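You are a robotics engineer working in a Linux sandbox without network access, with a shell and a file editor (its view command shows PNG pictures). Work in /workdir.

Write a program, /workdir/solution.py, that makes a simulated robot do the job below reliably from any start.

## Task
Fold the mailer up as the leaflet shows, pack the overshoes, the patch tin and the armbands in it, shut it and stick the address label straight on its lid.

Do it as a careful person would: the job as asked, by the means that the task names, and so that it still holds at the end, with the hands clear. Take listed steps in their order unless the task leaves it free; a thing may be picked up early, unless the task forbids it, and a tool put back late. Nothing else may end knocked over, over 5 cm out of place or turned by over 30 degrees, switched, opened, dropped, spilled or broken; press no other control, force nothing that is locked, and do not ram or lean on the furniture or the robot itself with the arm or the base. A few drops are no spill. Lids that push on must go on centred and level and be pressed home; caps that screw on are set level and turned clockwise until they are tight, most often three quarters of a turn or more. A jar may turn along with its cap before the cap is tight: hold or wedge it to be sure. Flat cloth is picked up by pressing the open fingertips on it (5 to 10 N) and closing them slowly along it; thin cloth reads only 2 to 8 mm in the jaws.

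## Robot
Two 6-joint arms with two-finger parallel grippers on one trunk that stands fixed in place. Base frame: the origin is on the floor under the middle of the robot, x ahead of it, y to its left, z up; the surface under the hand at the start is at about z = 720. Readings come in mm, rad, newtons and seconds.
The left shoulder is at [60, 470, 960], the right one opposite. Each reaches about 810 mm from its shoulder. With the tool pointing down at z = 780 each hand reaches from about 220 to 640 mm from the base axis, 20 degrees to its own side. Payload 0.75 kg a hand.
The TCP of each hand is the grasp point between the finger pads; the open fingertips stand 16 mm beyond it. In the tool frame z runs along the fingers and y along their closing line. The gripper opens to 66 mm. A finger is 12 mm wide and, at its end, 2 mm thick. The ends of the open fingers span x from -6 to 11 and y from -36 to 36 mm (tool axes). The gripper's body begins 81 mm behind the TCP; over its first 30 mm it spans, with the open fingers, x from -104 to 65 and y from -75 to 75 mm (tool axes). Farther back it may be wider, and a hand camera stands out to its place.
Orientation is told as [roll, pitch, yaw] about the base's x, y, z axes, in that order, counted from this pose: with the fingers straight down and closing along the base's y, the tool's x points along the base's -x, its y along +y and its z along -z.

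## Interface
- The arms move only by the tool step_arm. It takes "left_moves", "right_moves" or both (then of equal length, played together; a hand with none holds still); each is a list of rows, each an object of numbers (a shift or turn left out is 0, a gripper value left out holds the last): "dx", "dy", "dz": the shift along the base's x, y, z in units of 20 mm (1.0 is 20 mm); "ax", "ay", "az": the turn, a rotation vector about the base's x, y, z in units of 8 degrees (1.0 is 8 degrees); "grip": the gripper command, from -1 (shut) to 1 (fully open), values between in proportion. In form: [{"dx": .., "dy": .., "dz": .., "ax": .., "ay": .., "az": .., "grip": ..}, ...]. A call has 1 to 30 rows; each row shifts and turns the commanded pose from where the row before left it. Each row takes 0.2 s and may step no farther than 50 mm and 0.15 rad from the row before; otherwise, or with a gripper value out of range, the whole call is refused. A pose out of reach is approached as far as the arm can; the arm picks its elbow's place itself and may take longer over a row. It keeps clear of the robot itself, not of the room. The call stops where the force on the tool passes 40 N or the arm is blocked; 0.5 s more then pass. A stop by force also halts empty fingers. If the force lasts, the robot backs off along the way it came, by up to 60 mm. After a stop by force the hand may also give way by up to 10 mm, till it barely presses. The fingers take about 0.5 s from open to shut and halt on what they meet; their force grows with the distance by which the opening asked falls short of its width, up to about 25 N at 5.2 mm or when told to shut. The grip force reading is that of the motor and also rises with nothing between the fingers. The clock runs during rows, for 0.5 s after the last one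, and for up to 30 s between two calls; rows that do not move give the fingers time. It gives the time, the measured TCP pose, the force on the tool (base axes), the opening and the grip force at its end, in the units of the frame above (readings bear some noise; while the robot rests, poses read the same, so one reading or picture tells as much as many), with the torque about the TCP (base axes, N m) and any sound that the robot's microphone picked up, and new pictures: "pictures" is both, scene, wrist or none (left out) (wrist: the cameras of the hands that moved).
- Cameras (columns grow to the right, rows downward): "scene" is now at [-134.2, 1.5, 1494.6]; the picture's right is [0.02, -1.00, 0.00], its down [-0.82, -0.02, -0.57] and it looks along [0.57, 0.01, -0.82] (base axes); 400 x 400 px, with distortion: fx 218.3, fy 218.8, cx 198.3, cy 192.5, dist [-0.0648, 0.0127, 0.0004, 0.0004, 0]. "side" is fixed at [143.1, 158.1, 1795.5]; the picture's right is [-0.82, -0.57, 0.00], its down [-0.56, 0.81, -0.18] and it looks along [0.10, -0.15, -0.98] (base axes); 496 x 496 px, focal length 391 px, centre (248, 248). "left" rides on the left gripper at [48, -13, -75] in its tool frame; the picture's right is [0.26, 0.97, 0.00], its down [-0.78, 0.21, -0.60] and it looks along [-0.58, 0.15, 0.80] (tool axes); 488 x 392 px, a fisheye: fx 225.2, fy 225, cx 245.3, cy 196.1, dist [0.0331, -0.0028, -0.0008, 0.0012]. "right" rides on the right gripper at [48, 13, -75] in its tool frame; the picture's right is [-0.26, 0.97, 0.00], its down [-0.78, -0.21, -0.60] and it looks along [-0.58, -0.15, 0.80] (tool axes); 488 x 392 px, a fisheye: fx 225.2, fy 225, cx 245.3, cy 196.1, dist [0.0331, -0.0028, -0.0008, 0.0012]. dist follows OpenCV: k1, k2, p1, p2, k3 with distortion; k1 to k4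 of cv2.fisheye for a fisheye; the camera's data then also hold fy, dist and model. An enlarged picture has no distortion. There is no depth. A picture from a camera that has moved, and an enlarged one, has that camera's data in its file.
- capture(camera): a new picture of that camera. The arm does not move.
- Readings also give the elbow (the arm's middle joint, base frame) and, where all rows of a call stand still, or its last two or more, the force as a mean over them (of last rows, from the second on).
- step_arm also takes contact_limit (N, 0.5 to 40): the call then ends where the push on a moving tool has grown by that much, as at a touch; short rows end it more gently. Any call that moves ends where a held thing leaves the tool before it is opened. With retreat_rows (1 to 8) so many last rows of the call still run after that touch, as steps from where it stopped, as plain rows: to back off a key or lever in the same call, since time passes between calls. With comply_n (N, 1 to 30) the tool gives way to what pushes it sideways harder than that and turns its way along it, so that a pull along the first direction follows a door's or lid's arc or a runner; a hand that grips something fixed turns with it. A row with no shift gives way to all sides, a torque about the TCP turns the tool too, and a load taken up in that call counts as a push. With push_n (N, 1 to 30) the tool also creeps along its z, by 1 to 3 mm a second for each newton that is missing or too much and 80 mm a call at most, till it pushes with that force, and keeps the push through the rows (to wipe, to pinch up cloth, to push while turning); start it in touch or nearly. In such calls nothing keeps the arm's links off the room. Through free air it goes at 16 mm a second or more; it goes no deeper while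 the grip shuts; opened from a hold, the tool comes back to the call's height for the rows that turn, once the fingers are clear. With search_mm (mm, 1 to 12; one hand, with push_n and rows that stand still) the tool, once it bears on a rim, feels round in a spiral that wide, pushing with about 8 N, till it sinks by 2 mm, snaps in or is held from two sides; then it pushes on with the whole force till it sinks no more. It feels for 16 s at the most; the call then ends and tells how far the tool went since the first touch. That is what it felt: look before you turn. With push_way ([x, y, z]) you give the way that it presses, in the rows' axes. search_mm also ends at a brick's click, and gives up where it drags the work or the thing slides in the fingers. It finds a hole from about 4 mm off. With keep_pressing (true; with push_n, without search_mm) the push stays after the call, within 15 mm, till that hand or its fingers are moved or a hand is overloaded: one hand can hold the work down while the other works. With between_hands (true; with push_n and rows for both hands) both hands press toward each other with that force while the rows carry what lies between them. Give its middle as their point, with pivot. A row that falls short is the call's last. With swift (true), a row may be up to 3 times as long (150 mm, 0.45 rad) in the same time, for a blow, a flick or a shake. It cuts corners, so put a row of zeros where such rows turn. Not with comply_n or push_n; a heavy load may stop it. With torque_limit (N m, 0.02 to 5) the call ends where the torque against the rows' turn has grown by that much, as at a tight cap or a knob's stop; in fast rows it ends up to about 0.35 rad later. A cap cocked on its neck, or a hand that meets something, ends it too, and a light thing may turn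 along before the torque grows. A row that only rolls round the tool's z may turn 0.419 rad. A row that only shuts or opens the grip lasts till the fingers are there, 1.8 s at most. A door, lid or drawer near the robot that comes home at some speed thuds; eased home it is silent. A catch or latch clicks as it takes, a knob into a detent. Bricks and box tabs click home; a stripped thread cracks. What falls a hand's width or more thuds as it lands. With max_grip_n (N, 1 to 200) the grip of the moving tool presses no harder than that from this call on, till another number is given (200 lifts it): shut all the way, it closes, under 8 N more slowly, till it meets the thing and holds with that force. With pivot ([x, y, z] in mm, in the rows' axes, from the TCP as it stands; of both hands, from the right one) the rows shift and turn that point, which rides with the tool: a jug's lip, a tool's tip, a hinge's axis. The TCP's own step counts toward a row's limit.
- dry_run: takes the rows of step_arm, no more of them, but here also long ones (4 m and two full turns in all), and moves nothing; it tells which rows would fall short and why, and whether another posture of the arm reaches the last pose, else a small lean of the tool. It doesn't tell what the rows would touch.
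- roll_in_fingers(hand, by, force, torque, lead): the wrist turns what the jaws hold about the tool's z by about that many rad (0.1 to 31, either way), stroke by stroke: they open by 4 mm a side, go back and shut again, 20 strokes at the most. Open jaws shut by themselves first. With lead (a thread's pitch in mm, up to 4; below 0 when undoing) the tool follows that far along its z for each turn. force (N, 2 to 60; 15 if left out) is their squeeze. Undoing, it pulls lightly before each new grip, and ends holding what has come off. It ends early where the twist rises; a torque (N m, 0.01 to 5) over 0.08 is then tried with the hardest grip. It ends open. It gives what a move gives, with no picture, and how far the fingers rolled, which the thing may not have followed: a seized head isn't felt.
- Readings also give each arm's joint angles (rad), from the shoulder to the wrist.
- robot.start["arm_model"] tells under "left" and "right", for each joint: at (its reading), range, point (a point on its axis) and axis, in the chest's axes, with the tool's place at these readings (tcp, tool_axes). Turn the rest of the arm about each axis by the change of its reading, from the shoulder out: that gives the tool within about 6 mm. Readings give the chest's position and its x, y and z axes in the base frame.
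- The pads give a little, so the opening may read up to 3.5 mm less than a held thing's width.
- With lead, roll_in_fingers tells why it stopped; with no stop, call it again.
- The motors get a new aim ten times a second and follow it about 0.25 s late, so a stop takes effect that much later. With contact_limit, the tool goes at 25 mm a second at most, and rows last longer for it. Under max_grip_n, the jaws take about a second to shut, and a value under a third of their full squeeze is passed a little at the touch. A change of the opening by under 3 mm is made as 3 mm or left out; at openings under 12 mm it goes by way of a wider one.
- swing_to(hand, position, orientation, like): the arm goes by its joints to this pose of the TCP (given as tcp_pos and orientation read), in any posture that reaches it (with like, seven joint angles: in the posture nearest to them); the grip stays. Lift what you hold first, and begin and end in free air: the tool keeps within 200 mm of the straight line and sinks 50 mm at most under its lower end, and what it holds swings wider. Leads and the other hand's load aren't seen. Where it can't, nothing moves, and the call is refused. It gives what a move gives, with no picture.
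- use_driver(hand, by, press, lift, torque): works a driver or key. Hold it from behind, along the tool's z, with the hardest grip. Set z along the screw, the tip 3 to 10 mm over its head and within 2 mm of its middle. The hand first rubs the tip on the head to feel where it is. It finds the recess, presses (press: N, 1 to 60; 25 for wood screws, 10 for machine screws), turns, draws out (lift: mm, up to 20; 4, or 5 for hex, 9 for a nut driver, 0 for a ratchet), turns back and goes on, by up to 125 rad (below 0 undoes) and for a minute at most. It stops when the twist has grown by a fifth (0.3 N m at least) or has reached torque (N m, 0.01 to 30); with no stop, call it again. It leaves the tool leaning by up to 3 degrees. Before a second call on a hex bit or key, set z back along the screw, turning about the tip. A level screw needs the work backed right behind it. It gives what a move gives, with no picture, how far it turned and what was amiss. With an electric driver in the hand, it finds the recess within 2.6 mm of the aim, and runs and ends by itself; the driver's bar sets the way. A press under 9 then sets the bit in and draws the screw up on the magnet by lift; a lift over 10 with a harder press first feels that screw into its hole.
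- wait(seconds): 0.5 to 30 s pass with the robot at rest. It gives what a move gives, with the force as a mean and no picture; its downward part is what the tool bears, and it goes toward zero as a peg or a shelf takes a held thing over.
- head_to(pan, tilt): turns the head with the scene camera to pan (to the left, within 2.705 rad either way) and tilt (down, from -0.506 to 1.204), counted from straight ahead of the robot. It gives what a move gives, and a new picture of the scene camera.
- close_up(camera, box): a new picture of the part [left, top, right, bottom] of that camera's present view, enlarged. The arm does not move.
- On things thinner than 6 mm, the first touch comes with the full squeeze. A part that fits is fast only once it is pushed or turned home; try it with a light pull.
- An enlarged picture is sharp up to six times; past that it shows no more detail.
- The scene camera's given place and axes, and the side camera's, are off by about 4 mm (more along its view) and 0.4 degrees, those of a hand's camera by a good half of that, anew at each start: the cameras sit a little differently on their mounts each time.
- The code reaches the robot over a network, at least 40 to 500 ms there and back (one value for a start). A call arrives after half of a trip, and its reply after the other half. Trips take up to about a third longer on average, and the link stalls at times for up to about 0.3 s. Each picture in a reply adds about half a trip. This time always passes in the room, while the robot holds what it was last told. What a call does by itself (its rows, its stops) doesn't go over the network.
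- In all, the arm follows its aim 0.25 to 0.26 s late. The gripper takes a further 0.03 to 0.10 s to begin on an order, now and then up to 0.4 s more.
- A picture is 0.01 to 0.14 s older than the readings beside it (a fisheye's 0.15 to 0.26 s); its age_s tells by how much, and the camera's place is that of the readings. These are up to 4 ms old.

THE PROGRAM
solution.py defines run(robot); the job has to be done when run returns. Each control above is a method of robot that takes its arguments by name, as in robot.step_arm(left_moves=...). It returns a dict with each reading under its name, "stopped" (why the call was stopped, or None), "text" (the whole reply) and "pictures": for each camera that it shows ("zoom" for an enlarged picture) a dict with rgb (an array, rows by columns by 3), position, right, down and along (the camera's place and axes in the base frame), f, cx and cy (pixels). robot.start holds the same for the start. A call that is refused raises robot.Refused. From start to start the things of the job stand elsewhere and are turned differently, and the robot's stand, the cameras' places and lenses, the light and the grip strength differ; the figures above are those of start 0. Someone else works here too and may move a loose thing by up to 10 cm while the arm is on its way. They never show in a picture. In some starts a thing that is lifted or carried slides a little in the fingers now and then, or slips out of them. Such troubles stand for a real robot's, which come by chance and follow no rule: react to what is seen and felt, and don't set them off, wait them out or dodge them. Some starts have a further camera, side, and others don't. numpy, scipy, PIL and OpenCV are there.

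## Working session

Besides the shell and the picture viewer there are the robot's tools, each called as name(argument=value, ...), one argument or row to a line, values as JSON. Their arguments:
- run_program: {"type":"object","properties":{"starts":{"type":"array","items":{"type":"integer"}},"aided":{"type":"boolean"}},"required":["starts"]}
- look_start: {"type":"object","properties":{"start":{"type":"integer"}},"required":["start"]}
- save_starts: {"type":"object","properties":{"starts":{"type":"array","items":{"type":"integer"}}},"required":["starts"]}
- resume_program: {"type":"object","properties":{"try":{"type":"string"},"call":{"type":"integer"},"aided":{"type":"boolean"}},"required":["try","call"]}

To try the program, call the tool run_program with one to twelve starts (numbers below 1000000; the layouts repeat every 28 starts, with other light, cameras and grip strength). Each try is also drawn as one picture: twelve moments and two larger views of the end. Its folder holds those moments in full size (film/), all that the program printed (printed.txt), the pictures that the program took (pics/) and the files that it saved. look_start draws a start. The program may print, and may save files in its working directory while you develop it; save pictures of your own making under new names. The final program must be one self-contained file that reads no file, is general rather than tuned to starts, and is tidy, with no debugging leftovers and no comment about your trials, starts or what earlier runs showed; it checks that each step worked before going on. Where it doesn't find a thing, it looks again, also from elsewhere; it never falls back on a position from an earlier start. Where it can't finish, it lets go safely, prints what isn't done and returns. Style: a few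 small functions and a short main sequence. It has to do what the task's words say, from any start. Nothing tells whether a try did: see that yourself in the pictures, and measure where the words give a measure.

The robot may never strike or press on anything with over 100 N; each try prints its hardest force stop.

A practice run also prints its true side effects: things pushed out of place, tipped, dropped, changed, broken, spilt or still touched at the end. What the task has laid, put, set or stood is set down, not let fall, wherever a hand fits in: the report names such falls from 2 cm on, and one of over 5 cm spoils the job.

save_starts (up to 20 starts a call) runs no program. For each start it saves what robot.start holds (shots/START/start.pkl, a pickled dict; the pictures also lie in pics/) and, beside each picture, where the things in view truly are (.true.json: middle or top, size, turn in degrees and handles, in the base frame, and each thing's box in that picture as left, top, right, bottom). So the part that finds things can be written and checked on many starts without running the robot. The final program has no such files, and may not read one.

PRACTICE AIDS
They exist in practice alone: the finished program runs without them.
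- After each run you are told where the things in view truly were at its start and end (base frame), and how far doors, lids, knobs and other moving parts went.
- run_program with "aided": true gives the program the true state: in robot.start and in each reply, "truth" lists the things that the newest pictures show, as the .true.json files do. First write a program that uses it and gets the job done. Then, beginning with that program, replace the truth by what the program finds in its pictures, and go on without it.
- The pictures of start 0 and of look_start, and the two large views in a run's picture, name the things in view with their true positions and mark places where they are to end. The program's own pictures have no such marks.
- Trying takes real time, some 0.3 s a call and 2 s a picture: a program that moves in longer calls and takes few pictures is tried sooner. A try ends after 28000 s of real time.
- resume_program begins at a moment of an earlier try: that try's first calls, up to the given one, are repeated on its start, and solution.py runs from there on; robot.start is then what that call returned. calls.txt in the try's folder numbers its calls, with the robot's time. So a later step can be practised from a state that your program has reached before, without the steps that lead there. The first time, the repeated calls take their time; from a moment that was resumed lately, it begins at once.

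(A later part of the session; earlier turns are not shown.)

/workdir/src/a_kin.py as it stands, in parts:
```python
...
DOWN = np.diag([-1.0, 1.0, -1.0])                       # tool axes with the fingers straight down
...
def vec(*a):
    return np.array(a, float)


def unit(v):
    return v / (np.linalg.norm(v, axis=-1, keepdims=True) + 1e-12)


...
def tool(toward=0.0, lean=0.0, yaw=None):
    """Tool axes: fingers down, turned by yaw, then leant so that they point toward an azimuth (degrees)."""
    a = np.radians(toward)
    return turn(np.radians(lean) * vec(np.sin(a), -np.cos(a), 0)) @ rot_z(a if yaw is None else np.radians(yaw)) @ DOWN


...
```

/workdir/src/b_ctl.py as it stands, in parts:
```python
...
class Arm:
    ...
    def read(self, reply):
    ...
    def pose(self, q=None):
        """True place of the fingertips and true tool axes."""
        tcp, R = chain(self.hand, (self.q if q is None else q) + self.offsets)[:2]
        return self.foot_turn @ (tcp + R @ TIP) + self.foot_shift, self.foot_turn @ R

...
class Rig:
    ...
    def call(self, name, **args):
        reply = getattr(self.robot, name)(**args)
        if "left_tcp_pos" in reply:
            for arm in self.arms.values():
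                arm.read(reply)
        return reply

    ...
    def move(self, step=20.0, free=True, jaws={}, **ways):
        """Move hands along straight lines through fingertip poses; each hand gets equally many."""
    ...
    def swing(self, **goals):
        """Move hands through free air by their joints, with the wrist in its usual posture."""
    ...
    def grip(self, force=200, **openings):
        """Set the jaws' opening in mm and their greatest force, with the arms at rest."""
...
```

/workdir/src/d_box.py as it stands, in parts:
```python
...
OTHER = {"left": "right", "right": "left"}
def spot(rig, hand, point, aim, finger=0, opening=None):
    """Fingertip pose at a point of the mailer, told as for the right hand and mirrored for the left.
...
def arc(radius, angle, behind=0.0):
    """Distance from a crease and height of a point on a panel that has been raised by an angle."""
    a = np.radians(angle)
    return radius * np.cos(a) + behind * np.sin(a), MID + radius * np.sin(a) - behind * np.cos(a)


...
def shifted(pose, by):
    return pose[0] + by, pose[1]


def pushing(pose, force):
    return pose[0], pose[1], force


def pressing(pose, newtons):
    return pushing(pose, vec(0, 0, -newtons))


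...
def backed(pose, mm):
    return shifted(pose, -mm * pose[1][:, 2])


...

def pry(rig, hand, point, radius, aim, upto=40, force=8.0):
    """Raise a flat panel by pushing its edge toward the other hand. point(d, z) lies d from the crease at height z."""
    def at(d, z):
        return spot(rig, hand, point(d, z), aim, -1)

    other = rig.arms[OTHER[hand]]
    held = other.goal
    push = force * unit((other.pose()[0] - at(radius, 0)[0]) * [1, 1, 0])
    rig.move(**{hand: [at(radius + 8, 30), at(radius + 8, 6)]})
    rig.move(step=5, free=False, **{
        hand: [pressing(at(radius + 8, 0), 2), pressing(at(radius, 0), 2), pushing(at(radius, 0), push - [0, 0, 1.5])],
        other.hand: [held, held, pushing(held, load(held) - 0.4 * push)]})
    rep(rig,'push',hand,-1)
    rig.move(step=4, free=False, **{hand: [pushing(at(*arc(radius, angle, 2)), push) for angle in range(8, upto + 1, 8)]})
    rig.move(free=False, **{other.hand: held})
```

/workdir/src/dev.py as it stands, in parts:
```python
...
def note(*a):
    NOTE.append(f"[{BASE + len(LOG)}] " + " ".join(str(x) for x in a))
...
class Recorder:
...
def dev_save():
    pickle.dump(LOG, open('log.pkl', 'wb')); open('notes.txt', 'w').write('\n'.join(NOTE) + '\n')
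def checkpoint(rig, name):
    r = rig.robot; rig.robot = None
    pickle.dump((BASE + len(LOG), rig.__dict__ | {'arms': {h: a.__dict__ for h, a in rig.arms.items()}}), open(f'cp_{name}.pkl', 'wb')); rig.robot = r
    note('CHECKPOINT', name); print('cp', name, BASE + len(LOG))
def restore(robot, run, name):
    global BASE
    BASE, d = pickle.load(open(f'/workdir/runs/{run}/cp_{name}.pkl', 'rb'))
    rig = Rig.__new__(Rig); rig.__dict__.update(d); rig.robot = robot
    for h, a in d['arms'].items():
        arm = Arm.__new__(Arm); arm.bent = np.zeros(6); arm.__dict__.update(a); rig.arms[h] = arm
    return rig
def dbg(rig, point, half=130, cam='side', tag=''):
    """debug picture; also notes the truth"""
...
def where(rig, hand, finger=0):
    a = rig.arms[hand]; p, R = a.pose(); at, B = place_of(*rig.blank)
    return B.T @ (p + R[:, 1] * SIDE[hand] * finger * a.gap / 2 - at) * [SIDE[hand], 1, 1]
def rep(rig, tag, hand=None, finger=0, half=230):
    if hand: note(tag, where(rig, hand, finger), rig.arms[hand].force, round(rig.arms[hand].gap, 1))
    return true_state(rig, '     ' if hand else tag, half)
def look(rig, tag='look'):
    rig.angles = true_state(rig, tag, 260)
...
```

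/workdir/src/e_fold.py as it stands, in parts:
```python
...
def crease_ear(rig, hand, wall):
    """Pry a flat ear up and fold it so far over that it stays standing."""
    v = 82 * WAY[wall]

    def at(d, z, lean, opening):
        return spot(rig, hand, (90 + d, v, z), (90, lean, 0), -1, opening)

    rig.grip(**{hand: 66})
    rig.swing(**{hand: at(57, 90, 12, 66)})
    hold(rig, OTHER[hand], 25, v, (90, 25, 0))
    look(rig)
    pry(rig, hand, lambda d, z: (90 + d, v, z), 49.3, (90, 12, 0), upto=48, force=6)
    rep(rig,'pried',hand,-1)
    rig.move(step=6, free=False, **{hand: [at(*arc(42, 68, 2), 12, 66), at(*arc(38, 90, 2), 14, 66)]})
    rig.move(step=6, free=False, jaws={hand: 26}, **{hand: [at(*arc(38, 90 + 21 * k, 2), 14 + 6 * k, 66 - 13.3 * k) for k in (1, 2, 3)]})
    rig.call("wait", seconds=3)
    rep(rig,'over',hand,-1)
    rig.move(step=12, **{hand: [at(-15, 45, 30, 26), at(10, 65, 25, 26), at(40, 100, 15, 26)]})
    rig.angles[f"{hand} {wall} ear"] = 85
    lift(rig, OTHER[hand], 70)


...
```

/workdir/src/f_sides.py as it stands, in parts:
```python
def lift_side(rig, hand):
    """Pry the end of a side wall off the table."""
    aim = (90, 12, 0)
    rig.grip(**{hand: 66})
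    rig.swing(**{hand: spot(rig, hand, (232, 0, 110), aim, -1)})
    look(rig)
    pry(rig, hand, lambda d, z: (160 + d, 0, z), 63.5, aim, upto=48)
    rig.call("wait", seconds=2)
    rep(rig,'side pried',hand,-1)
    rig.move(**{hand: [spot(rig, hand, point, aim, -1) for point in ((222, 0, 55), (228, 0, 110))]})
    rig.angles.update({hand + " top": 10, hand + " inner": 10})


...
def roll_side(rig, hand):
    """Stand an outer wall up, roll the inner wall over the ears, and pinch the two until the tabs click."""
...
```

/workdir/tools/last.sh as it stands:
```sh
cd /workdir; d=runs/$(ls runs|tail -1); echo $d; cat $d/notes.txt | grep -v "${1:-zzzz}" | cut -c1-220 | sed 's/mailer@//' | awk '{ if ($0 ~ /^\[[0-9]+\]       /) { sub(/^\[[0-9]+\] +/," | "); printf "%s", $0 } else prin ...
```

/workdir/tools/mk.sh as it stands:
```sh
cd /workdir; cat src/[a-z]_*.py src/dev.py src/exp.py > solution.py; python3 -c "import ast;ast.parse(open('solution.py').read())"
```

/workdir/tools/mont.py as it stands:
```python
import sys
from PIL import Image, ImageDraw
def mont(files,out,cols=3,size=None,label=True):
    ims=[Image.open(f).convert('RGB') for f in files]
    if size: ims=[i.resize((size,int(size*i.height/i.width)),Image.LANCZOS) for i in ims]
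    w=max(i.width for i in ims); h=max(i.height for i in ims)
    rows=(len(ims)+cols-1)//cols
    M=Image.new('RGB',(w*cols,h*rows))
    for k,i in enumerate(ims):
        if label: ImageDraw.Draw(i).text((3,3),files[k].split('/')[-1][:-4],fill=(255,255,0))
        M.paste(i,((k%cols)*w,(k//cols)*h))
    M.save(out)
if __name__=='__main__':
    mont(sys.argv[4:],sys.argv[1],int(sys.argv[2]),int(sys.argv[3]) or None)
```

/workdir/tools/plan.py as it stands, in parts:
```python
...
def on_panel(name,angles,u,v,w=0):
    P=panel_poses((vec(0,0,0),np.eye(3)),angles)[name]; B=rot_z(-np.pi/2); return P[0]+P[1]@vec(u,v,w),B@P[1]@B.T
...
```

```bash
cd /workdir && cat old_e_fold_A.py; cat tools/plan.py; ls runs | tail -8; ls runs/050_start9 runs/050_start9/pics | head -40
```

```text
# ---------------------------------------------------------------- folding

FLAT = rim(CUT, 8.0)[0][:, :2]


def lay_straight(rig):
    """Turn the flat blank to face the robot, with room for a finger beside its left end."""
    goal = best_place(rig, vec(305, 0, -90), (-24, 24), np.vstack([FLAT, [(-250, -12), (-250, 12), (-185, 165), (-185, 195)]]))
    drag(rig, goal, {hand: firm_point(rig, hand) for hand in SIDE}, FLAT)


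def move_ahead(rig):
    """Slide the mailer away from the robot's deck, so that the hands can get at its front."""
    goal = best_place(rig, vec(368, 0, -90), (0, 6), FLAT[np.abs(FLAT[:, 1]) < 120])
    drag(rig, goal, {hand: (125 * s, 0) for hand, s in SIDE.items()}, FLAT[np.abs(FLAT[:, 1]) < 120])


def raise_back_wall(rig):
    """Pry the lid's left wing up, take it in the jaws and stand the back wall up by it."""
    def left(*args):
        return spot(rig, "left", *args)

    def wing(back, fold, depth=25):
        p, R = on_panel("right wing", {"back": back, "right wing": fold}, 82.3 + depth, 178)
        return left(p, R @ rot_z(np.radians(back / 10)) @ tool(90, 90, 0))

    rig.grip(left=66)
    rig.swing(left=left((145, 180, 70), (90, 12, 0), -1))
    hold(rig, "right", 30, 180, (70, 33, 70))
    look(rig)
    pry(rig, "left", lambda d, z: (82.3 + d, 180, z), 53.3, (90, 12, 0))
    rig.move(left=[left((135, 180, 45), (90, 25, 0), -1), left((152, 180, 15), (90, 55, 0), -1)])
    look(rig)
    rig.move(left=left((148, 178, 4), (90, 55, 0), -1))
    rig.move(step=8, free=False, left=left((104, 178, 3), (90, 55, 0), -1))
    lift(rig, "right")
    hold(rig, "right", 20, -5, (0, 10, -90))
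    look(rig)
    rig.move(step=5, free=False, jaws={"left": 14}, left=wing(0, 44))
    rig.grip(left=0)
    rig.move(step=10, free=False, left=[wing(b, 44 - 0.8 * b) for b in range(10, 81, 10)])
    rig.call("wait", seconds=8)
    rig.move(step=10, free=False, left=[wing(65, -10), wing(50, 0)])
    rig.grip(left=25)
    rig.angles["back"] = 38
    rig.move(left=wing(50, 3, 85))
    leave(rig, "left", 20, 30)
    leave(rig, "right", 20, 80)


def on_wall(rig, wall, angle, u, radius, aim, finger=0):
    """Pose of the left fingertips on the outer face of the front or back wall."""
    v = (54 + radius) * (1 if wall == "back" else -1)
    return spot(rig, "left", on_panel(wall, {wall: angle}, u, v, -5)[0], aim, finger)


def under(radius, angle, below):
    """Distance from a crease and height of a fingertip that bears a raised panel's edge."""
    return vec(*arc(radius, angle)) - (4 - angle / 8, below)


def lift_front_wall(rig):
    """Pry the left front ear up, take it in the jaws and lift the front wall by it."""
    def at(u, v, z, lean):
        return spot(rig, "left", (u, v, z), (90, lean, 0), -1)

    def ear(front, depth=13):
        p, R = on_panel("right front ear", {"front": front, "right front ear": 54}, 90 + depth, -99)
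        return spot(rig, "left", p, R @ rot_z(np.radians(-0.6 * front)) @ tool(90, 90, 0))

    rig.grip(left=66)
    rig.swing(left=at(147, -80, 80, 12))
    hold(rig, "right", 20, -80, (90, 25, 0))
    look(rig)
    pry(rig, "left", lambda d, z: (90 + d, -80, z), 49.3, (90, 12, 0), upto=48, force=6)
    rep(rig,'pried','left',-1)
    rig.move(left=[at(140, -80, 48, 22), at(152, -85, 20, 40)])
    look(rig)
    rig.move(left=at(146, -90, 5, 40))
    rig.move(step=8, free=False, left=at(106, -99, 4, 38))
    lift(rig, "right")
    hold(rig, "right", -8, -5, (100, 33, -100), 14)
    look(rig)
    rig.move(step=5, free=False, jaws={"left": 14}, left=ear(0))
    rig.grip(left=0)
    rep(rig,'pinched','left')
    rig.move(step=6, free=False, left=[ear(a) for a in (12, 24, 36, 48)])
    rig.call("wait", seconds=4)
    rep(rig,'lifted','left')
    rig.grip(left=25)
    rig.angles.update({"front": 22, "left front ear": 25})
    rig.move(left=ear(35, 80))
    look(rig)


def raise_front_wall(rig):
    """Get a finger under the lifted front wall and push it upright."""
    def edge(d, z, opening=None):
        return spot(rig, "left", (42, -54 - d, z), (85, 18, -90), -1, opening)

    rig.grip(left=62)
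    rig.swing(left=edge(68, 90))
    rig.move(left=[edge(70, 35), edge(68, 9)])
    rig.move(step=6, free=False, jaws={"left": 40}, left=[edge(*under(63, a, 14), 66 - a / 4) for a in (25, 40, 55, 70, 85, 100)])
    rig.call("wait", seconds=4)
    rep(rig,'up','left',-1)
    rig.move(left=[edge(20, 50), edge(50, 50), edge(50, 90)])
    rig.angles["front"] = 52
    look(rig)


def take_front_wall(rig):
    """Straddle the front wall and shut the jaws, so that they stand it upright and hold the mailer by it."""
    def at(v, z, opening):
        return spot(rig, "right", (30, v, z), (90, 14, -90), 1, opening)

    rig.grip(right=66)
    rig.swing(right=at(-40, 110, 66))
    rig.move(right=[at(-40, 60, 66), at(-42, 12, 66)])
    rig.move(step=5, free=False, right=pressing(at(-44, 4, 66), 4))
    rig.move(step=3, free=False, jaws={"right": 12}, right=pressing(at(-49, 4, 12), 4))
    rep(rig,'up','right',1)
    rig.grip(right=0)
    rig.move(step=5, free=False, right=pressing(at(-52.5, 4, 3), 10))
    rig.angles["front"] = 90
    rep(rig,'taken','right')


def set_crease(rig, wall, way, last):
    """Push a wall far over and keep it there, so that it will stand upright by itself."""
    arm = rig.arms["left"]
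    rig.move(step=10, free=False, left=way)
    rep(rig, 'over', 'left')
    lead = vec(0, 0, -8)
    for _ in range(8):
        rig.move(step=5, free=False, left=shifted(last, lead))
        rig.call("wait", seconds=0.8)
        off = last[0] - arm.pose()[0]
        lead = np.clip(lead + np.clip([0.5, 0.5, 1.5] * off, -7, 7), [-12, -12, -30], [12, 12, 0])
        note(where(rig,'left'),lead)
    rep(rig, 'held', 'left')
    rig.move(step=8, free=False, left=shifted(arm.pose(), vec(0, 0, 15)))
    rig.move(step=15, free=False, left=way[-3::-1])
    rig.angles[wall] = 86


def crease_back_wall(rig):
    def way():
        return [on_wall(rig, "back", *w) for w in (
            (50, 66, 122, (102, 55, 130)), (75, 66, 115, (113, 52, 143)), (90, 64, 110, (120, 49, 147)), (105, 62, 100, (123, 47, 147)),
            (120, 60, 86, (121, 40, 150)), (133, 58, 70, (119, 37, 153)), (143, 56, 58, (118, 31, 156)))]

    outside = on_wall(rig, "back", 28, 165, 135, (90, 64, 90))
    rig.grip(left=0)
    rig.swing(left=shifted(outside, vec(0, 0, 40)))
    hold(rig, "right", 0, -25, (0, 15, -100))
    look(rig)
    rig.move(step=10, left=[outside, on_wall(rig, "back", 28, 66, 135, (90, 64, 90))])
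    rig.move(step=10, free=False, left=way()[:4])
    rig.call("wait", seconds=2)
    rig.move(step=15, left=way()[2::-1])
    lift(rig, "right", 25)
    hold(rig, "right", 160, -16, (30, 40, 75), 14)
    look(rig)
    set_crease(rig, "back", way(), on_wall(rig, "back", 149, 55, 57, (110, 29, 155)))
    leave(rig, "left", 120)
    leave(rig, "right", 20, 80)


# the fingertips' way round an ear: the wall's and the ear's angle, their place on the ear, and their aim
EAR_WAYS = {
    "back": ((84, -36, 44, 38, (104, 34, 95)), (85, 0, 44, 38, (80, 30, 82)), (86, 35, 43, 34, (75, 29, 88)), (85, 70, 42, 30, (70, 37, 79)),
             (80, 105, 41, 28, (69, 48, 62)), (72, 135, 40, 28, (67, 56, 63)), (67, 158, 40, 28, (67, 59, 60))),
    "front": tuple((tilt, angle, 41, height, (100, 9, 180)) for tilt, angle, height in (
        (84, -36, 38), (85, 0, 34), (86, 35, 30), (85, 70, 28), (80, 105, 28), (72, 135, 28), (67, 158, 28)))}


def on_ear(rig, hand, wall, tilt, angle, radius, height, aim):
    """Pose of the fingertips on the outer face of an ear."""
    name, v = f"right {wall} ear", (54 + height) * (1 if wall == "back" else -1)
    return spot(rig, hand, on_panel(name, {wall: tilt, name: angle}, 90 + radius, v, -6)[0], aim)


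def fold_ear(rig, hand, wall):
    """Swing an ear round its crease and keep it there for a while."""
    way = [on_ear(rig, hand, wall, *w) for w in EAR_WAYS[wall]]
    over = [on_ear(rig, hand, wall, tilt, angle, 50, 62, aim) for tilt, angle, _, _, aim in EAR_WAYS[wall][2::-1]]
    rig.swing(**{hand: shifted(over[0], vec(0, 0, 50))})
    rig.move(step=15, **{hand: over + way[:1]})
    rig.move(step=8, free=False, **{hand: way[1:]})
    rig.call("wait", seconds=6)
    rep(rig,wall+' ear',hand)
    rig.move(step=12, **{hand: way[-2:1:-1] + [shifted(over[0], vec(0, 0, 50))]})
    rig.angles[f"{hand} {wall} ear"] = 90
    look(rig)


def brace(rig, hand):
    """Press the base down with a hand that also keeps the front and back wall from tipping inward."""
    way = [spot(rig, hand, point, (90, 25, -90)) for point in ((60, -52, 140), (32, -40, 55), (25, -27, 20), (25, -15, 12), (25, -15, 5))]
    rig.grip(**{hand: 0})
    rig.swing(**{hand: way[0]})
    rig.move(step=12, **{hand: way[1:3]})
    rig.move(step=4, jaws={hand: 30}, **{hand: way[3]})
    rig.move(step=6, free=False, **{hand: pressing(way[4], 12)})
    return way


def set_walls_upright(rig):
    back = [on_wall(rig, "back", a, u, 108, (112, 60, 121)) for a, u in ((52, 170), (52, 63), (93, 63))]
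    front = [on_wall(rig, "front", a, u, 48, (100, 35, 91)) for a, u in ((45, 130), (45, 72), (92, 72))]
    for way in (front, back):
        leave(rig, "left", 20, 30)
        rig.swing(left=shifted(way[0], vec(0, 0, 50)))
        rig.move(step=10, free=False, left=way + way[1::-1])
    rig.angles.update(back=90, front=90)
    look(rig)


def fold_ears(rig):
    for hand in ("right", "left"):
        way = brace(rig, OTHER[hand])
        look(rig)
        rig.grip(**{hand: 0})
        for wall in EAR_WAYS:
            fold_ear(rig, hand, wall)
        leave(rig, hand, 20, 30)
        rig.move(step=10, jaws={OTHER[hand]: 0}, **{OTHER[hand]: way[3]})
        rig.move(**{OTHER[hand]: way[2::-1]})
        leave(rig, OTHER[hand])
import sys, itertools, re
IGNORE=[]
CHECK=False
import glob
for f in sorted(glob.glob('/workdir/src/[a-d]_*.py'))+['/workdir/src/dev.py']: exec(open(f).read())
from scipy.spatial import cKDTree
def bpose(box, hand, point, aim, finger=0, gap=0):
    s=SIDE[hand]; at,B=place_of(*box)
    R=rot_z(np.radians(box[2]+90))@(aim if np.ndim(aim)==2 and s==1 else np.diag([1,-1,1])@aim@np.diag([1,-1,1]) if np.ndim(aim)==2 else tool(s*aim[0],aim[1],s*aim[2]))
    return at+B@(vec(*point)*[s,1,1])-R@vec(0,s*finger*gap/2,0),R
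def slabs(box,feeder=232,goods=245):
    at,B=place_of(*box)
    return [('FEEDER',at+B@vec(feeder+150,120,37.5),[300,330,75],box[2]),('GOODS',at+B@vec(-goods-150,60,13),[300,500,26],box[2])]
def ik(hand,pose,near=None):
    q=joints_for(hand,pose[0]-pose[1]@TIP,pose[1],near)
    if q is None: return None,-1
    w=pose[0]-pose[1]@(TIP+[0,0,HAND])-vec(60,-470*SIDE[hand],960)
    return q,min(604-np.linalg.norm(w),5+100*np.min(np.minimum(q-LIMITS[0],LIMITS[1]-q)[[0,1,3,4,5]]))
def frame(box,angles,things=None,show=3,tag='',**hands):
    poses={h:bpose(box,h,*a) for h,a in hands.items()}; gaps={h:(a[3] if len(a)>3 else 0) for h,a in hands.items()}
    iks={h:ik(h,p) for h,p in poses.items()}
    c=clearances(poses,gaps,{h:v[0] for h,v in iks.items()},panel_poses(place_of(*box),angles),slabs(box) if things is None else things)
    if show: print(tag,{h[0]:round(v[1]) for h,v in iks.items()},[(round(d),w.replace('right','R').replace('left','L')) for d,w in c[:show]])
    return min(c[0][0],min(v[1] for v in iks.values()))
def panel_cloud(box,angles,d=7):
    out=[]
    for n,(p,R) in panel_poses(place_of(*box),angles).items():
        poly=np.array(PANELS[n][3],float); g=np.stack(np.meshgrid(np.arange(poly[:,0].min(),poly[:,0].max(),d),np.arange(poly[:,1].min(),poly[:,1].max(),d),[0]),-1).reshape(-1,3)
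        g=np.vstack([g[poly_dist(g,poly)==0],rim(poly,3.0)[0]]); out.append(g@R.T+p)
    return np.vstack(out)
BODY=np.vstack([_surf(*v,d=20) for v in PARTS.values()])
def search(boxes,hand,frames,aims,top=6,other=None,slab={},fingerw=True):
    """frames: list of (angles, point, finger, gap); one aim for all"""
    pre=[]
    for box in boxes:
        for angles,point,finger,gap in frames:
            cloud=panel_cloud(box,angles)
            if other:
                p,R=bpose(box,'left' if hand=='right' else 'right',*other); cloud=np.vstack([cloud,np.vstack(list(PART_PTS.values())+[finger_pts(0,1),finger_pts(0,-1)])@R.T+p])
            F=np.vstack([finger_pts(gap,s) for s in (1,-1)]); F=F[F[:,2]<-20][::2]
            pre.append((box,cKDTree(cloud),point,finger,gap,F,slabs(box,**slab)))
    res=[]; cut=-99
    for aim in aims:
        worst=(99,'')
        for k,(box,tree,point,finger,gap,F,things) in enumerate(pre):
            p,R=bpose(box,hand,point,aim,finger,gap); m=ik(hand,(p,R))[1]
            if m<5: worst=(-99,'ik'); break
            P=BODY@R.T+p
            c=[(m,'ik'),(P[:,2].min()-TABLE,'table'),(box_dist(P,(-400,-700,773),(182,700,835)).min(),'deck')]+[(box_dist((P-c)@rot_z(np.radians(y)),-np.array(sz)/2,np.array(sz)/2).min(),n) for n,c,sz,y in things]
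            if min(c)[0]>cut:
                L=(tree.data-p)@R; c.append((min(box_dist(L,lo,hi).min() for lo,hi in PARTS.values())-1.5,'panel'))
                if fingerw: c.append(((tree.query(F@R.T+p)[0].min()-3)*4+2,'finger'))
            worst=min(worst,(min(c)[0],min(c)[1]+str(k)))
            if worst[0]<cut: break
        if worst[0]>cut:
            res.append((round(worst[0],1),aim,worst[1])); res.sort(key=lambda r:-r[0]); res=res[:top]
            if len(res)==top: cut=res[-1][0]
    return res
def aims(towards=range(-30,200,15),leans=range(0,76,10),yaws=range(-180,180,15)):
    return [(t,l,y) for l in leans for t in (towards if l else [0]) for y in yaws]
def on_panel(name,angles,u,v,w=0):
    P=panel_poses((vec(0,0,0),np.eye(3)),angles)[name]; B=rot_z(-np.pi/2); return P[0]+P[1]@vec(u,v,w),B@P[1]@B.T
def pr(tag,res): print(tag,[(float(a),b,c) for a,b,c in res])

def show(tag,boxes,angles,**hands):
    """angles are for the true left/right names"""
    out=[]
    for box in boxes:
        poses={h:bpose(box,h,*a) for h,a in hands.items()}; gaps={h:(a[3] if len(a)>3 else 0) for h,a in hands.items()}
        iks={h:ik(h,x) for h,x in poses.items()}
        c=clearances(poses,gaps,{h:v[0] for h,v in iks.items()},panel_poses(place_of(*box),angles),slabs(box))
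        out.append(' '.join(f"{h[0]}{v[1]:.0f}"+('' if v[0] is None else '('+','.join(f'{x:.1f}' for x in v[0][3:])+')') for h,v in iks.items())+f" {c[0][0]:.0f} "+c[0][1].replace('right','R').replace('left','L'))
    print(tag,' | '.join(out))
def score(boxes,hand,fr,aim,things,other=None):
    angles,point,finger,gap=fr; worst=(99,'')
    for box in boxes:
        p,R=bpose(box,hand,point,aim,finger,gap); q,m=ik(hand,(p,R))
        poses={hand:(p,R)}; gaps={hand:gap}
        if other:
            o='left' if hand=='right' else 'right'; poses[o]=bpose(box,o,*other); gaps[o]=0
        c=clearances(poses,gaps,{hand:q},panel_poses(place_of(*box),angles),things(box),only=[hand],far=20)
        c=[x for x in c if not ('finger-' in x[1] and 'finger-finger' not in x[1] and 'deck' not in x[1] and 'FEEDER' not in x[1] and 'GOODS' not in x[1])]
        worst=min(worst,c[0],(m,'ik'))
    return worst
def chain_search(boxes,hand,frames,aim,things=slabs,other=None,cap=15,pen=0.06):
    """greedy: each frame's aim is refined from the one before"""
    out=[]
    for fr in frames:
        start=np.array(aim,float); f=lambda a: min(cap,score(boxes,hand,fr,tuple(a),things,other)[0])-pen*np.linalg.norm((a-start)*[.7,1,.7])
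        best=start.copy(); fb=f(best)
        for st in (12,6,3):
            for _ in range(6):
                cands=[best+st*np.array(d)*[1.3,.6,1.3] for d in itertools.product((-1,0,1),repeat=3) if 0<sum(map(abs,d))<3]
                v=[f(c) for c in cands]; k=int(np.argmax(v))
                if v[k]<=fb+.05: break
                best,fb=cands[k],v[k]
        aim=tuple(int(round(x)) for x in best); sc=score(boxes,hand,fr,aim,things,other); print('  ',np.round(fr[1]),aim,round(sc[0],1),sc[1]); out.append(aim)
    return out
def opt_path(boxes,hand,mk,way,things=slabs,other=None,cap=14,iters=500,free=None,seed=0):
    """way: list of (params..., aim); mk(*params) -> frame. Random local search on the aims."""
    rng=np.random.default_rng(seed); P=np.array([w[:-1] for w in way],float); A=np.array([w[-1] for w in way],float); n=len(way)
    def seg(A,k):
        worst=(99,''); tot=0
        R0,R1=tool(*A[k]),tool(*A[k+1])
        for t in ((0,.33,.67,1) if k==n-2 else (0,.33,.67)):
            R=turn(t*turn_of(R1@R0.T))@R0; o=other(*(P[k]+t*(P[k+1]-P[k]))) if callable(other) else other
            sc=score(boxes,hand,mk(*(P[k]+t*(P[k+1]-P[k]))),R,things,o); worst=min(worst,sc); tot+=max(0,cap-sc[0])**2
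        return tot+np.degrees(np.linalg.norm(turn_of(R1@R0.T)))**2*0.02,worst
    S=[seg(A,k) for k in range(n-1)]
    for it in range(iters):
        k=rng.integers(n); m=min(n,k+rng.integers(1,3)); B=A.copy(); B[k:m]+=np.round(rng.normal(size=3)*[9,4,12]*rng.choice([.4,1,1.6]))
        if free and not all(free(j,B[j]) for j in range(k,m)): continue
        ks=range(max(0,k-1),min(n-1,m)); new={j:seg(B,j) for j in ks}
        if sum(v[0] for v in new.values())<sum(S[j][0] for j in ks):
            A=B
            for j in ks: S[j]=new[j]
    print(', '.join(str(tuple(w[:-1])+(tuple(int(x) for x in a),)) for w,a in zip(way,A)))
    print([(round(float(s[1][0])),s[1][1].replace('right ','').replace('left ','L')) for s in S])
def best_aim(boxes,hand,frames,cands,things=slabs,top=6,fingers=True):
    """frames: (angles, point, finger, gap, other) ; other=(point,aim,finger,gap) or None"""
    res=[]; cut=-99; o='left' if hand=='right' else 'right'
    for aim in cands:
        worst=(99,'')
        for box in boxes:
            for k,(angles,point,finger,gap,other) in enumerate(frames):
                p,R=bpose(box,hand,point,aim,finger,gap); q,m=ik(hand,(p,R))
                if m<max(3,cut): worst=(-99,'ik'); break
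                poses={hand:(p,R)}; gaps={hand:gap}
                if other: poses[o]=bpose(box,o,*other); gaps[o]=other[3] if len(other)>3 else 0
                c=clearances(poses,gaps,{hand:q},panel_poses(place_of(*box),angles),things(box),far=25,only=None if other else [hand])
                c=[x for x in c if hand in x[1].split('-')[0] or '-'+hand+' ' in x[1] and x[1].split(' ')[-1] in PARTS or x[1]=='finger-finger']
                worst=min(worst,(c[0][0],c[0][1].replace('right ','').replace('left ','L')+str(k)),(m,'ik'))
                if worst[0]<cut: break
            if worst[0]<cut or worst[0]==-99: break
        if worst[0]>cut:
            res.append((round(worst[0],1),aim,worst[1])); res.sort(key=lambda r:-r[0]); res=res[:top]
            if len(res)==top: cut=res[-1][0]
    return res
def joint_score(boxes,frames,things=slabs):
    """frames: (angles, {hand:(point,aim,finger,gap)})"""
    worst=(99,'')
    for box in boxes:
        for k,(angles,hands) in enumerate(frames):
            poses={h:bpose(box,h,*a) for h,a in hands.items()}; gaps={h:(a[3] if len(a)>3 else 0) for h,a in hands.items()}
            iks={h:ik(h,x) for h,x in poses.items()}
            c=clearances(poses,gaps,{h:v[0] for h,v in iks.items()},panel_poses(place_of(*box),angles),things(box),far=25)
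            c=[x for x in c if not any(re.search(p,x[1]) for p in IGNORE)] or [(30,'far')]
            worst=min(worst,(round(float(c[0][0]),1),c[0][1].replace('right','R').replace('left','L')+str(k)),(round(float(min(v[1] for v in iks.values())),1),'ik'+str(k)))
    return worst
def climb(f,x,steps,iters=150,seed=0,lo=None,hi=None):
    rng=np.random.default_rng(seed); x=np.array(x,float); best=f(x)
    for it in range(iters):
        y=np.round(x+rng.normal(size=len(x))*steps*(rng.random(len(x))<.5)*rng.choice([.4,1,2]))
        if lo is not None: y=np.clip(y,lo,hi)
        v=f(y)
        if v[0]>best[0]: x,best=y,v
    print([int(k) for k in x],best); return x
def tune(boxes,mk,way,steps,lo,hi,iters=400,cap=18,seed=0,things=slabs,smooth=0.01):
    """way: rows (fixed..., free...) with the last three an aim; steps/lo/hi for every column (0 = fixed). mk(row_without_aim, R) -> frames"""
    rng=np.random.default_rng(seed); A=np.array(way,float); n=len(A); steps=np.array(steps,float)
    def seg(A,k):
        R0,R1=tool(*A[k,-3:]),tool(*A[k+1,-3:]); w=turn_of(R1@R0.T); worst=(99,''); tot=0
        for t in ((0,.5,1) if k==n-2 else (0,.5)):
            sc=joint_score(boxes,mk(*(A[k,:-3]+t*(A[k+1,:-3]-A[k,:-3])),turn(t*w)@R0),things); worst=min(worst,sc); tot+=max(0,cap-sc[0])**2
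        return tot+smooth*(np.degrees(np.linalg.norm(w))**2+((A[k,:-3]-A[k+1,:-3])[steps[:-3]>0]**2).sum()),worst
    S=[seg(A,k) for k in range(n-1)]
    for it in range(iters):
        c=np.array([s[0] for s in S])+1; k=min(n-1,rng.choice(n-1,p=c/c.sum())+rng.integers(2)); a,b=max(0,k-rng.integers(2)*rng.integers(3)),min(n,k+1+rng.integers(2)*rng.integers(3))
        B=A.copy(); B[a:b]+=np.round(rng.normal(size=len(steps))*steps*rng.choice([.4,1,2])*(rng.random(len(steps))<.7)); B=np.where(steps>0,np.clip(B,lo,hi),A)
        ks=range(max(0,a-1),min(n-1,b)); new={j:seg(B,j) for j in ks}
        if sum(v[0] for v in new.values())<sum(S[j][0] for j in ks):
            A=B
            for j in ks: S[j]=new[j]
    print(', '.join(str(tuple(int(x) for x in r[:-3])+(tuple(int(x) for x in r[-3:]),)) for r in A)); print([(round(s[1][0]),s[1][1]) for s in S])
def outward(hand, point): return (point - vec(60, -470 * SIDE[hand], 0)) * [1, 1, 0]
046_start9
047_start9
048_start9
049_start9
050_start9
051_start9
052_start9
053_start9
runs/050_start9:
calls.txt
cp_back.pkl
cp_dragged.pkl
cp_ears2.pkl
cp_front.pkl
cp_taken.pkl
cp_walls.pkl
film
film.png
log.pkl
notes.txt
pics
printed.txt
solution.py

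runs/050_start9/pics:
150_zoom.json
150_zoom.png
156_zoom.json
156_zoom.png
158_zoom.json
158_zoom.png
164_zoom.json
164_zoom.png
174_zoom.json
174_zoom.png
182_zoom.json
182_zoom.png
185_zoom.json
185_zoom.png
189_zoom.json
189_zoom.png
193_zoom.json
193_zoom.png
203_zoom.json
203_zoom.png
206_zoom.json
206_zoom.png
210_zoom.json
```

```bash
cd /workdir && python3 - <<'E'
import re
s=open('src/d_box.py').read()
i=s.index('def pry(')
s=s[:i]+'''def pry(rig, hand, point, radius, aim, upto=40, force=7.0):
    """Raise a flat panel by pushing its edge toward the other hand. point(d, z) lies d from the crease at height z."""
    def at(d, z):
        return spot(rig, hand, point(d, z), aim, -1)

    arm = rig.arms[hand]
    push = force * unit((rig.arms[OTHER[hand]].pose()[0] - at(radius, 0)[0]) * [1, 1, 0])
    rig.move(**{hand: [at(radius + 7, 30), at(radius + 7, 6)]})
    unloaded, edge = arm.gap, at(radius - 1, 0)
    rig.move(step=3, free=False, **{hand: [pressing(at(radius + 7, 0), 1.2), pressing(edge, 1.2),
                                           pushing(edge, push - [0, 0, 1.2]), pushing(edge, push)]})
    for radius in np.arange(radius - 1, radius - 9, -1.5):
        if arm.gap - unloaded > 0.8:
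            break
        rig.move(free=False, **{hand: pushing(at(radius - 1.5, 0), push)})
    note('push', where(rig, hand, -1), round(arm.gap - unloaded, 1), radius)
    rig.move(step=2, free=False, **{hand: [pushing(at(*arc(radius, angle, 1.5)), push) for angle in (5, 10)]})
    rig.move(step=4, free=False, **{hand: [pushing(at(*arc(radius, angle, 2)), push) for angle in range(16, upto + 1, 8)]})
'''
open('src/d_box.py','w').write(s)
s=open('src/f_sides.py').read()
s=s.replace('rig.grip(**{hand: 66})\n    rig.swing(**{hand: spot(rig, hand, (232','rig.grip(**{hand: 60})\n    rig.swing(**{hand: spot(rig, hand, (232')
open('src/f_sides.py','w').write(s)
s=open('src/e_fold.py').read()
s=s.replace('''rig.grip(**{hand: 66})
    rig.swing(**{hand: at(57, 90, 12, 66)})''','''rig.grip(**{hand: 60})
    rig.swing(**{hand: at(57, 90, 12, 60)})''').replace(', upto=48, force=6)',', upto=48)').replace('12, 66), at(*arc(38, 90, 2), 14, 66)]','12, 60), at(*arc(38, 90, 2), 14, 60)]').replace('66 - 13.3 * k','60 - 11.3 * k')
open('src/e_fold.py','w').write(s)
E
cat > src/exp.py <<'E'
def run(robot):
    robot=Recorder(robot); rig=restore(robot,'050_start9','taken')
    try:
        look(rig)
        lift_side(rig,'left'); look(rig); checkpoint(rig,'lifted')
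        roll_side(rig,'left'); checkpoint(rig,'rolled')
        dbg(rig,spot(rig,'left',(90,0,30),(0,0,0))[0],110,'scene')
    except Exception: print(traceback.format_exc()[-400:])
    finally: dev_save()
E
sh tools/mk.sh; tail -5 runs/050_start9/notes.txt | cut -c1-200
```

```text
[229] up [ 31.9 -53.8   3.6] [-11.  -12.4   8.9] 11.6
[230]       frwa=80 Rfrea=1 Rbaea=85 Lfrea=84 bawa=26 Lbaea=84 mailer@[329.0, 25.0, 721.0],-96.0,0
[232] taken [ 34.3 -51.4   4. ] [ -6.4 -19.   15.4] 1.7
[233]       frwa=89 Rfrea=1 Rbaea=85 Lfrea=84 bawa=26 Lbaea=84 mailer@[331.0, 26.0, 721.0],-96.0,0
[233] CHECKPOINT taken
```

resume_program(
  try="050_start9",
  call=233,
  aided=true,
)

```text
start 9: the program ran to its end; ended at 461 s after 28 calls; force stops 0; side effects: mailer is still touched; mailer front is still touched; mailer left front ear is still touched; picture: runs/054_start9/film.png
truly, at the start (base frame, mm): mailer middle [333.0, 29.0, 721.0], turned -91.0 degrees; overshoes middle [394.0, 490.0, 737.0], turned 93.0 degrees; mailer inside top [337.0, 29.0, 723.0], turned -91.0 degrees; patch tin middle [415.0, 392.0, 737.0], turned 9.0 degrees; armbands middle [418.0, 314.0, 737.0], turned 14.0 degrees; address label middle [368.0, -263.0, 795.0], turned -118.0 degrees; mailer front wall middle [247.0, 30.0, 721.0], turned to 0.0 degrees (shut 90.0, open 0.0); mailer right front ear middle [247.0, -83.0, 721.0], turned to -0.0 degrees (shut 90.0, open 0.0); small order board middle [408.0, 406.0, 724.0], turned 9.0 degrees; mailer right outer wall middle [331.0, -96.0, 721.0], turned to -0.0 degrees (shut 90.0, open 0.0); mailer back wall middle [418.0, 29.0, 721.0], turned to -0.0 degrees (shut 90.0, open 0.0); mailer left front ear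 middle [250.0, 144.0, 721.0], turned to -0.0 degrees (shut 90.0, open 0.0); mailer left outer wall middle [334.0, 154.0, 721.0], turned to -0.0 degrees (shut 90.0, open 0.0); mailer right wall top middle [331.0, -130.0, 721.0], turned to 0.0 degrees (shut 90.0, open 0.0); mailer right back ear middle [416.0, -85.0, 721.0], turned to 0.0 degrees (shut 90.0, open 0.0); mailer left wall top middle [334.0, 189.0, 721.0], turned to 0.0 degrees (shut 90.0, open 0.0)
truly, at the end (base frame, mm): mailer middle [331.0, 28.0, 721.0], turned -96.0 degrees; overshoes middle [394.0, 490.0, 737.0], turned 93.0 degrees; mailer inside top [335.0, 27.0, 723.0], turned -96.0 degrees; patch tin middle [415.0, 392.0, 737.0], turned 9.0 degrees; armbands middle [418.0, 314.0, 737.0], turned 14.0 degrees; address label middle [368.0, -263.0, 795.0], turned -118.0 degrees; mailer left front ear middle [310.0, 120.0, 752.0], turned to 90.1 degrees (shut 90.0, open 0.0); mailer front wall middle [277.0, 33.0, 753.0], turned to 88.7 degrees (shut 90.0, open 0.0); mailer left outer wall middle [344.0, 152.0, 724.0], turned to 4.7 degrees (shut 90.0, open 0.0); mailer right front ear middle [265.0, -80.0, 752.0], turned to 0.8 degrees (shut 90.0, open 0.0); mailer left wall top middle [348.0, 186.0, 727.0], turned to -0.9 degrees (shut 90.0, open 0.0); mailer left back ear middle [411.0, 112.0, 756.0], turned to 83.7 degrees (shut 90.0, open 0.0); mailer left inner wall middle [350.0, 211.0, 750.0], turned to 42.5 degrees (shut 90.0, open 0.0); mailer right outer wall middle [318.0, -97.0, 722.0], turned to 0.1 degrees (shut 90.0, open 0.0); mailer right wall top middle [315.0, -131.0, 722.0], turned to 0.0 degrees (shut 90.0, open 0.0); mailer back wall middle [413.0, 19.0, 735.0], turned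 to 25.5 degrees (shut 90.0, open 0.0)
truly, parts that move: mailer front wall turns from 90 (shut) to 0 (open) degrees: 0 at the start, 0 to 92.3 on the way, 88.7 at the end; mailer right front ear turns from 90 (shut) to 0 (open) degrees: -0 at the start, -0 to 0.9 on the way, 0.8 at the end; mailer right outer wall turns from 90 (shut) to 0 (open) degrees: -0 at the start, -0 to 0.1 on the way, 0.1 at the end; mailer back wall turns from 90 (shut) to 0 (open) degrees: -0 at the start, -0 to 57.7 on the way, 25.5 at the end; mailer left front ear turns from 90 (shut) to 0 (open) degrees: -0 at the start, -0 to 150.8 on the way, 90.1 at the end; mailer left outer wall turns from 90 (shut) to 0 (open) degrees: -0 at the start, -0 to 4.7 on the way, 4.7 at the end; mailer right wall top turns from 90 (shut) to 0 (open) degrees: 0 at the start, 0 to 0.3 on the way, 0 at the end; mailer right back ear turns from 90 (shut) to 0 (open) degrees: 0 at the start, 0 to 85 on the way, 84.7 at the end
cp lifted 245
cp rolled 260
```

```bash
sh /workdir/tools/last.sh
```

```text
runs/054_start9

[234] look frwa=89 Rfrea=1 Rbaea=85 Lfrea=84 bawa=26 Lbaea=84 [331.0, 26.0, 721.0],-96.0,0
[237] look frwa=89 Rfrea=1 Rbaea=85 Lfrea=84 bawa=26 [331.0, 26.0, 721.0],-96.0,0
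[239] push [223.   -0.2   0.2] 1.5 62.5
[242] side pried [197.7  -1.8  49. ] [-0.4  4.4 -6.6] 60.0 | Linwa=38 frwa=89 Lwato=14 Rfrea=1 Louwa=3 Lfrea=84 Lbaea=84 Rbaea=85 [331.0, 27.0, 721.0],-96.0,0
[245] look frwa=89 Rfrea=1 Linwa=17 Rbaea=85 Lfrea=84 bawa=26 [331.0, 27.0, 721.0],-96.0,0
[245] CHECKPOINT lifted
[247]   CLEAR roll_side:907 {'L leant': -6}
[249] (48, 90) [103.5  -7.   84.8] [-8.3 10.8  0.9] 0.0 | frwa=89 Rfrea=1 Lfrea=84 Louwa=5 Linwa=42 Lwato=-1 Lbaea=84 Rbaea=85 [331.0, 27.0, 721.0],-96.0,0
[251] (58, 92) [88.5 -8.1 83.6] [ 3.9 -4.1 -0.3] 66.1 | frwa=89 Lfrea=84 Rfrea=1 Linwa=42 Louwa=5 Lwato=-1 Lbaea=84 Rbaea=85 [331.0, 27.0, 721.0],-96.0,0
[253] (92, 120) [48.2 -8.5 42.5] [-6.9 11.7  2.7] 66.1 | Lfrea=84 frwa=89 Louwa=5 Rfrea=1 Lbaea=84 Lwato=-1 Linwa=42 bawa=26 [331.0, 28.0, 721.0],-96.0,0
[255] (91, 155) [67.  -9.5 22.9] [-6.2 10.3  3.4] 31.6 | Lfrea=84 frwa=89 Louwa=5 Rfrea=1 Lwato=-1 Lbaea=84 Linwa=42 bawa=26 [331.0, 28.0, 721.0],-96.0,0
[257] (90, 180) [85.1 -7.8 18.4] [ 1.  -3.4  2.1] 7.5 | Lfrea=88 frwa=89 Louwa=5 Rfrea=1 Lwato=-1 Lbaea=84 Linwa=42 bawa=26 [331.0, 28.0, 721.0],-96.0,0
[259] pinched [88.1 -7.7 18.3] [ 3.2 -4.8  4.7] 1.7 | Lfrea=90 frwa=89 Louwa=5 Rfrea=1 Lwato=-1 Lbaea=84 Linwa=42 bawa=26 [331.0, 28.0, 721.0],-96.0,0
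[260] CHECKPOINT rolled
[261]  Lfrea=90 frwa=89 Louwa=5 Rfrea=1 Lwato=-1 Lbaea=84 Linwa=42 bawa=26 [331.0, 28.0, 721.0],-96.0,0
```

```bash
cd /workdir && ls runs/054_start9/pics/*.png && python3 tools/mont.py /tmp/m.png 3 420 runs/054_start9/pics/24[29]_zoom.png runs/054_start9/pics/261_zoom.png 2>&1 | tail -1
```

```text
runs/054_start9/pics/280_zoom.png
runs/054_start9/pics/281_zoom.png
runs/054_start9/pics/284_zoom.png
runs/054_start9/pics/290_zoom.png
runs/054_start9/pics/293_zoom.png
runs/054_start9/pics/298_zoom.png
runs/054_start9/pics/300_zoom.png
runs/054_start9/pics/302_zoom.png
runs/054_start9/pics/304_zoom.png
runs/054_start9/pics/307_zoom.png
runs/054_start9/pics/309_zoom.png
runs/054_start9/pics/310_zoom.png
FileNotFoundError: [Errno 2] No such file or directory: 'runs/054_start9/pics/24[29]_zoom.png'
```

```bash
cd /workdir && P=runs/054_start9/pics; python3 tools/mont.py /tmp/m.png 3 420 $P/290_zoom.png $P/298_zoom.png $P/310_zoom.png 2>&1 | tail -1
```

```text
(no output)
```

View /tmp/m.png

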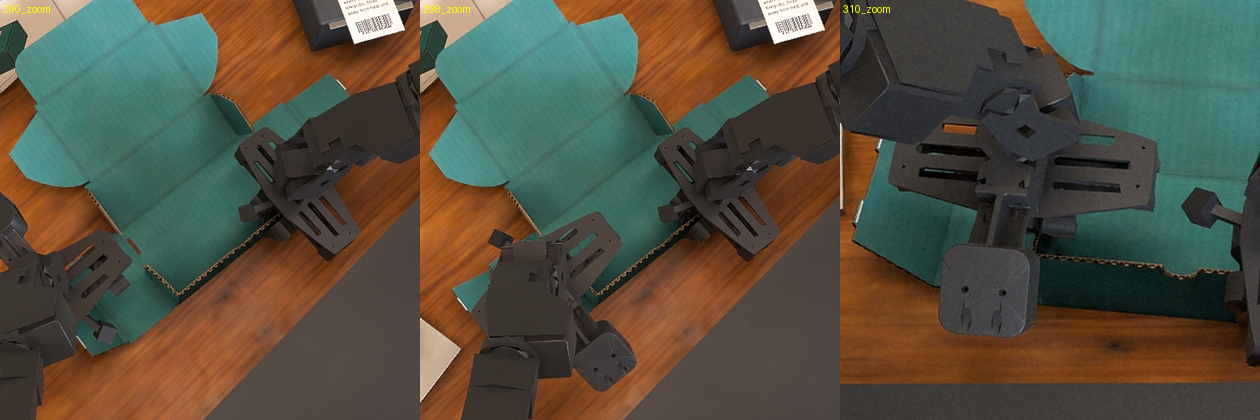

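```bash
cd /workdir
cat > src/f_sides.py <<'E'


def crease_side(rig, hand):
    """Pry the end of a side off the table and fold it so far over that it stays standing."""
    def at(d, z, lean, opening):
        return spot(rig, hand, (161 + d, 0, z), (90, lean, 0), -1, opening)

    rig.grip(**{hand: 60})
    rig.swing(**{hand: at(70, 110, 12, 60)})
    look(rig)
    pry(rig, hand, lambda d, z: (160 + d, 0, z), 63.5, (90, 12, 0), upto=48)
    rep(rig,'pried',hand,-1)
    rig.move(step=6, free=False, **{hand: [at(*arc(54, 68, 2), 12, 60), at(*arc(48, 90, 2), 14, 60)]})
    rep(rig,'90',hand,-1)
    rig.move(step=6, free=False, jaws={hand: 26}, **{hand: [at(*arc(48, 90 + 21 * k, 2), 14 + 6 * k, 60 - 11.3 * k) for k in (1, 2, 3)]})
    rig.call("wait", seconds=3)
    rep(rig,'over',hand,-1)
    rig.move(step=12, **{hand: [at(-20, 55, 30, 26), at(10, 80, 25, 26), at(40, 110, 15, 26)]})
    rig.angles.update({hand + " top": 0, hand + " inner": 85})


def raise_side(rig, hand):
    """Pinch a side's standing inner wall and draw the outer wall up by it."""
    def at(outer, tilt):
        angles = {"right outer": outer, "right top": 5, "right inner": tilt - outer - 5}
        return spot(rig, hand, on_panel("right inner", angles, 163.2 + 44, -5)[0], tool(90, 90 - tilt, 180))

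    rig.grip(**{hand: 44})
    rig.swing(**{hand: backed(at(0, 85), 60)})
    rig.move(**{hand: at(0, 85)})
    rig.grip(**{hand: 0})
    rep(rig,'pinched',hand)
    for outer in (30, 60, 90):
        rig.move(step=6, free=False, **{hand: [at(a, 85 + a / 3.5) for a in (outer - 20, outer - 10, outer)]})
        rep(rig,outer,hand)
    rig.call("wait", seconds=4)
    rig.move(step=8, free=False, **{hand: [at(a, 85 + a / 3.5) for a in (75, 62)]})
    rig.grip(**{hand: 44})
    rig.move(**{hand: backed(at(62, 100), 45)})
    look(rig)


def on_side(rig, hand, outer, roll, radius, off, lean, opening, lower=0):
    """Pose with the inner fingertip at the underside of a side's inner wall."""
    top = max(0, roll - 90)
    angles = {"right outer": outer, "right top": top, "right inner": roll - top}
    point = on_panel("right inner", angles, 163.2 + radius, -8, -off)[0] + vec(0.35, 0, -1) * lower
    return spot(rig, hand, point, tool(0, 9, 0) @ DOWN @ tool(90, lean, 180), -1, opening)


def roll_side(rig, hand):
    """Stand an outer wall up, roll the inner wall over the ears, and pinch the two until the tabs click."""
    def go(opening, *way, step=8):
        rig.move(step=step, free=False, jaws={hand: opening}, **{hand: [on_side(rig, hand, *w) for w in way]})
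        rep(rig,str(way[-1][:2]),hand,-1)

    start = on_side(rig, hand, 50, 45, 38, 20, 15, 66)
    rig.grip(**{hand: 66})
    rig.move(**{hand: [shifted(start, vec(0, 0, 50)), start]})
    go(66, (60, 58, 38, 3, 15, 66), (75, 65, 40, 3, 15, 66))
    go(66, (90, 75, 42, 2, 12, 66))
    go(66, (92, 100, 43, 2, 10, 66))
    go(66, (92, 120, 43, 2, 6, 66))
    go(46, (92, 138, 43, 2, 3, 46), step=4)
    go(32, (91, 155, 44, 2, 0, 32), step=4)
    checkpoint(rig,'loose')
    go(20, (90, 167, 44, 2, 0, 20), step=3)
    go(8, (90, 180, 44, 2, 0, 8), step=3)
    rig.grip(**{hand: 0})
    rep(rig,'pinched',hand,-1)
E
cat > src/exp.py <<'E'
def run(robot):
    robot=Recorder(robot); rig=restore(robot,'050_start9','taken')
    try:
        look(rig)
        crease_side(rig,'left'); look(rig); checkpoint(rig,'creased')
        raise_side(rig,'left'); checkpoint(rig,'raised')
        roll_side(rig,'left'); checkpoint(rig,'rolled')
        dbg(rig,spot(rig,'left',(90,0,30),(0,0,0))[0],110,'scene')
    except Exception: print(traceback.format_exc()[-400:])
    finally: dev_save()
E
sh tools/mk.sh
```

```text
(no output)
```

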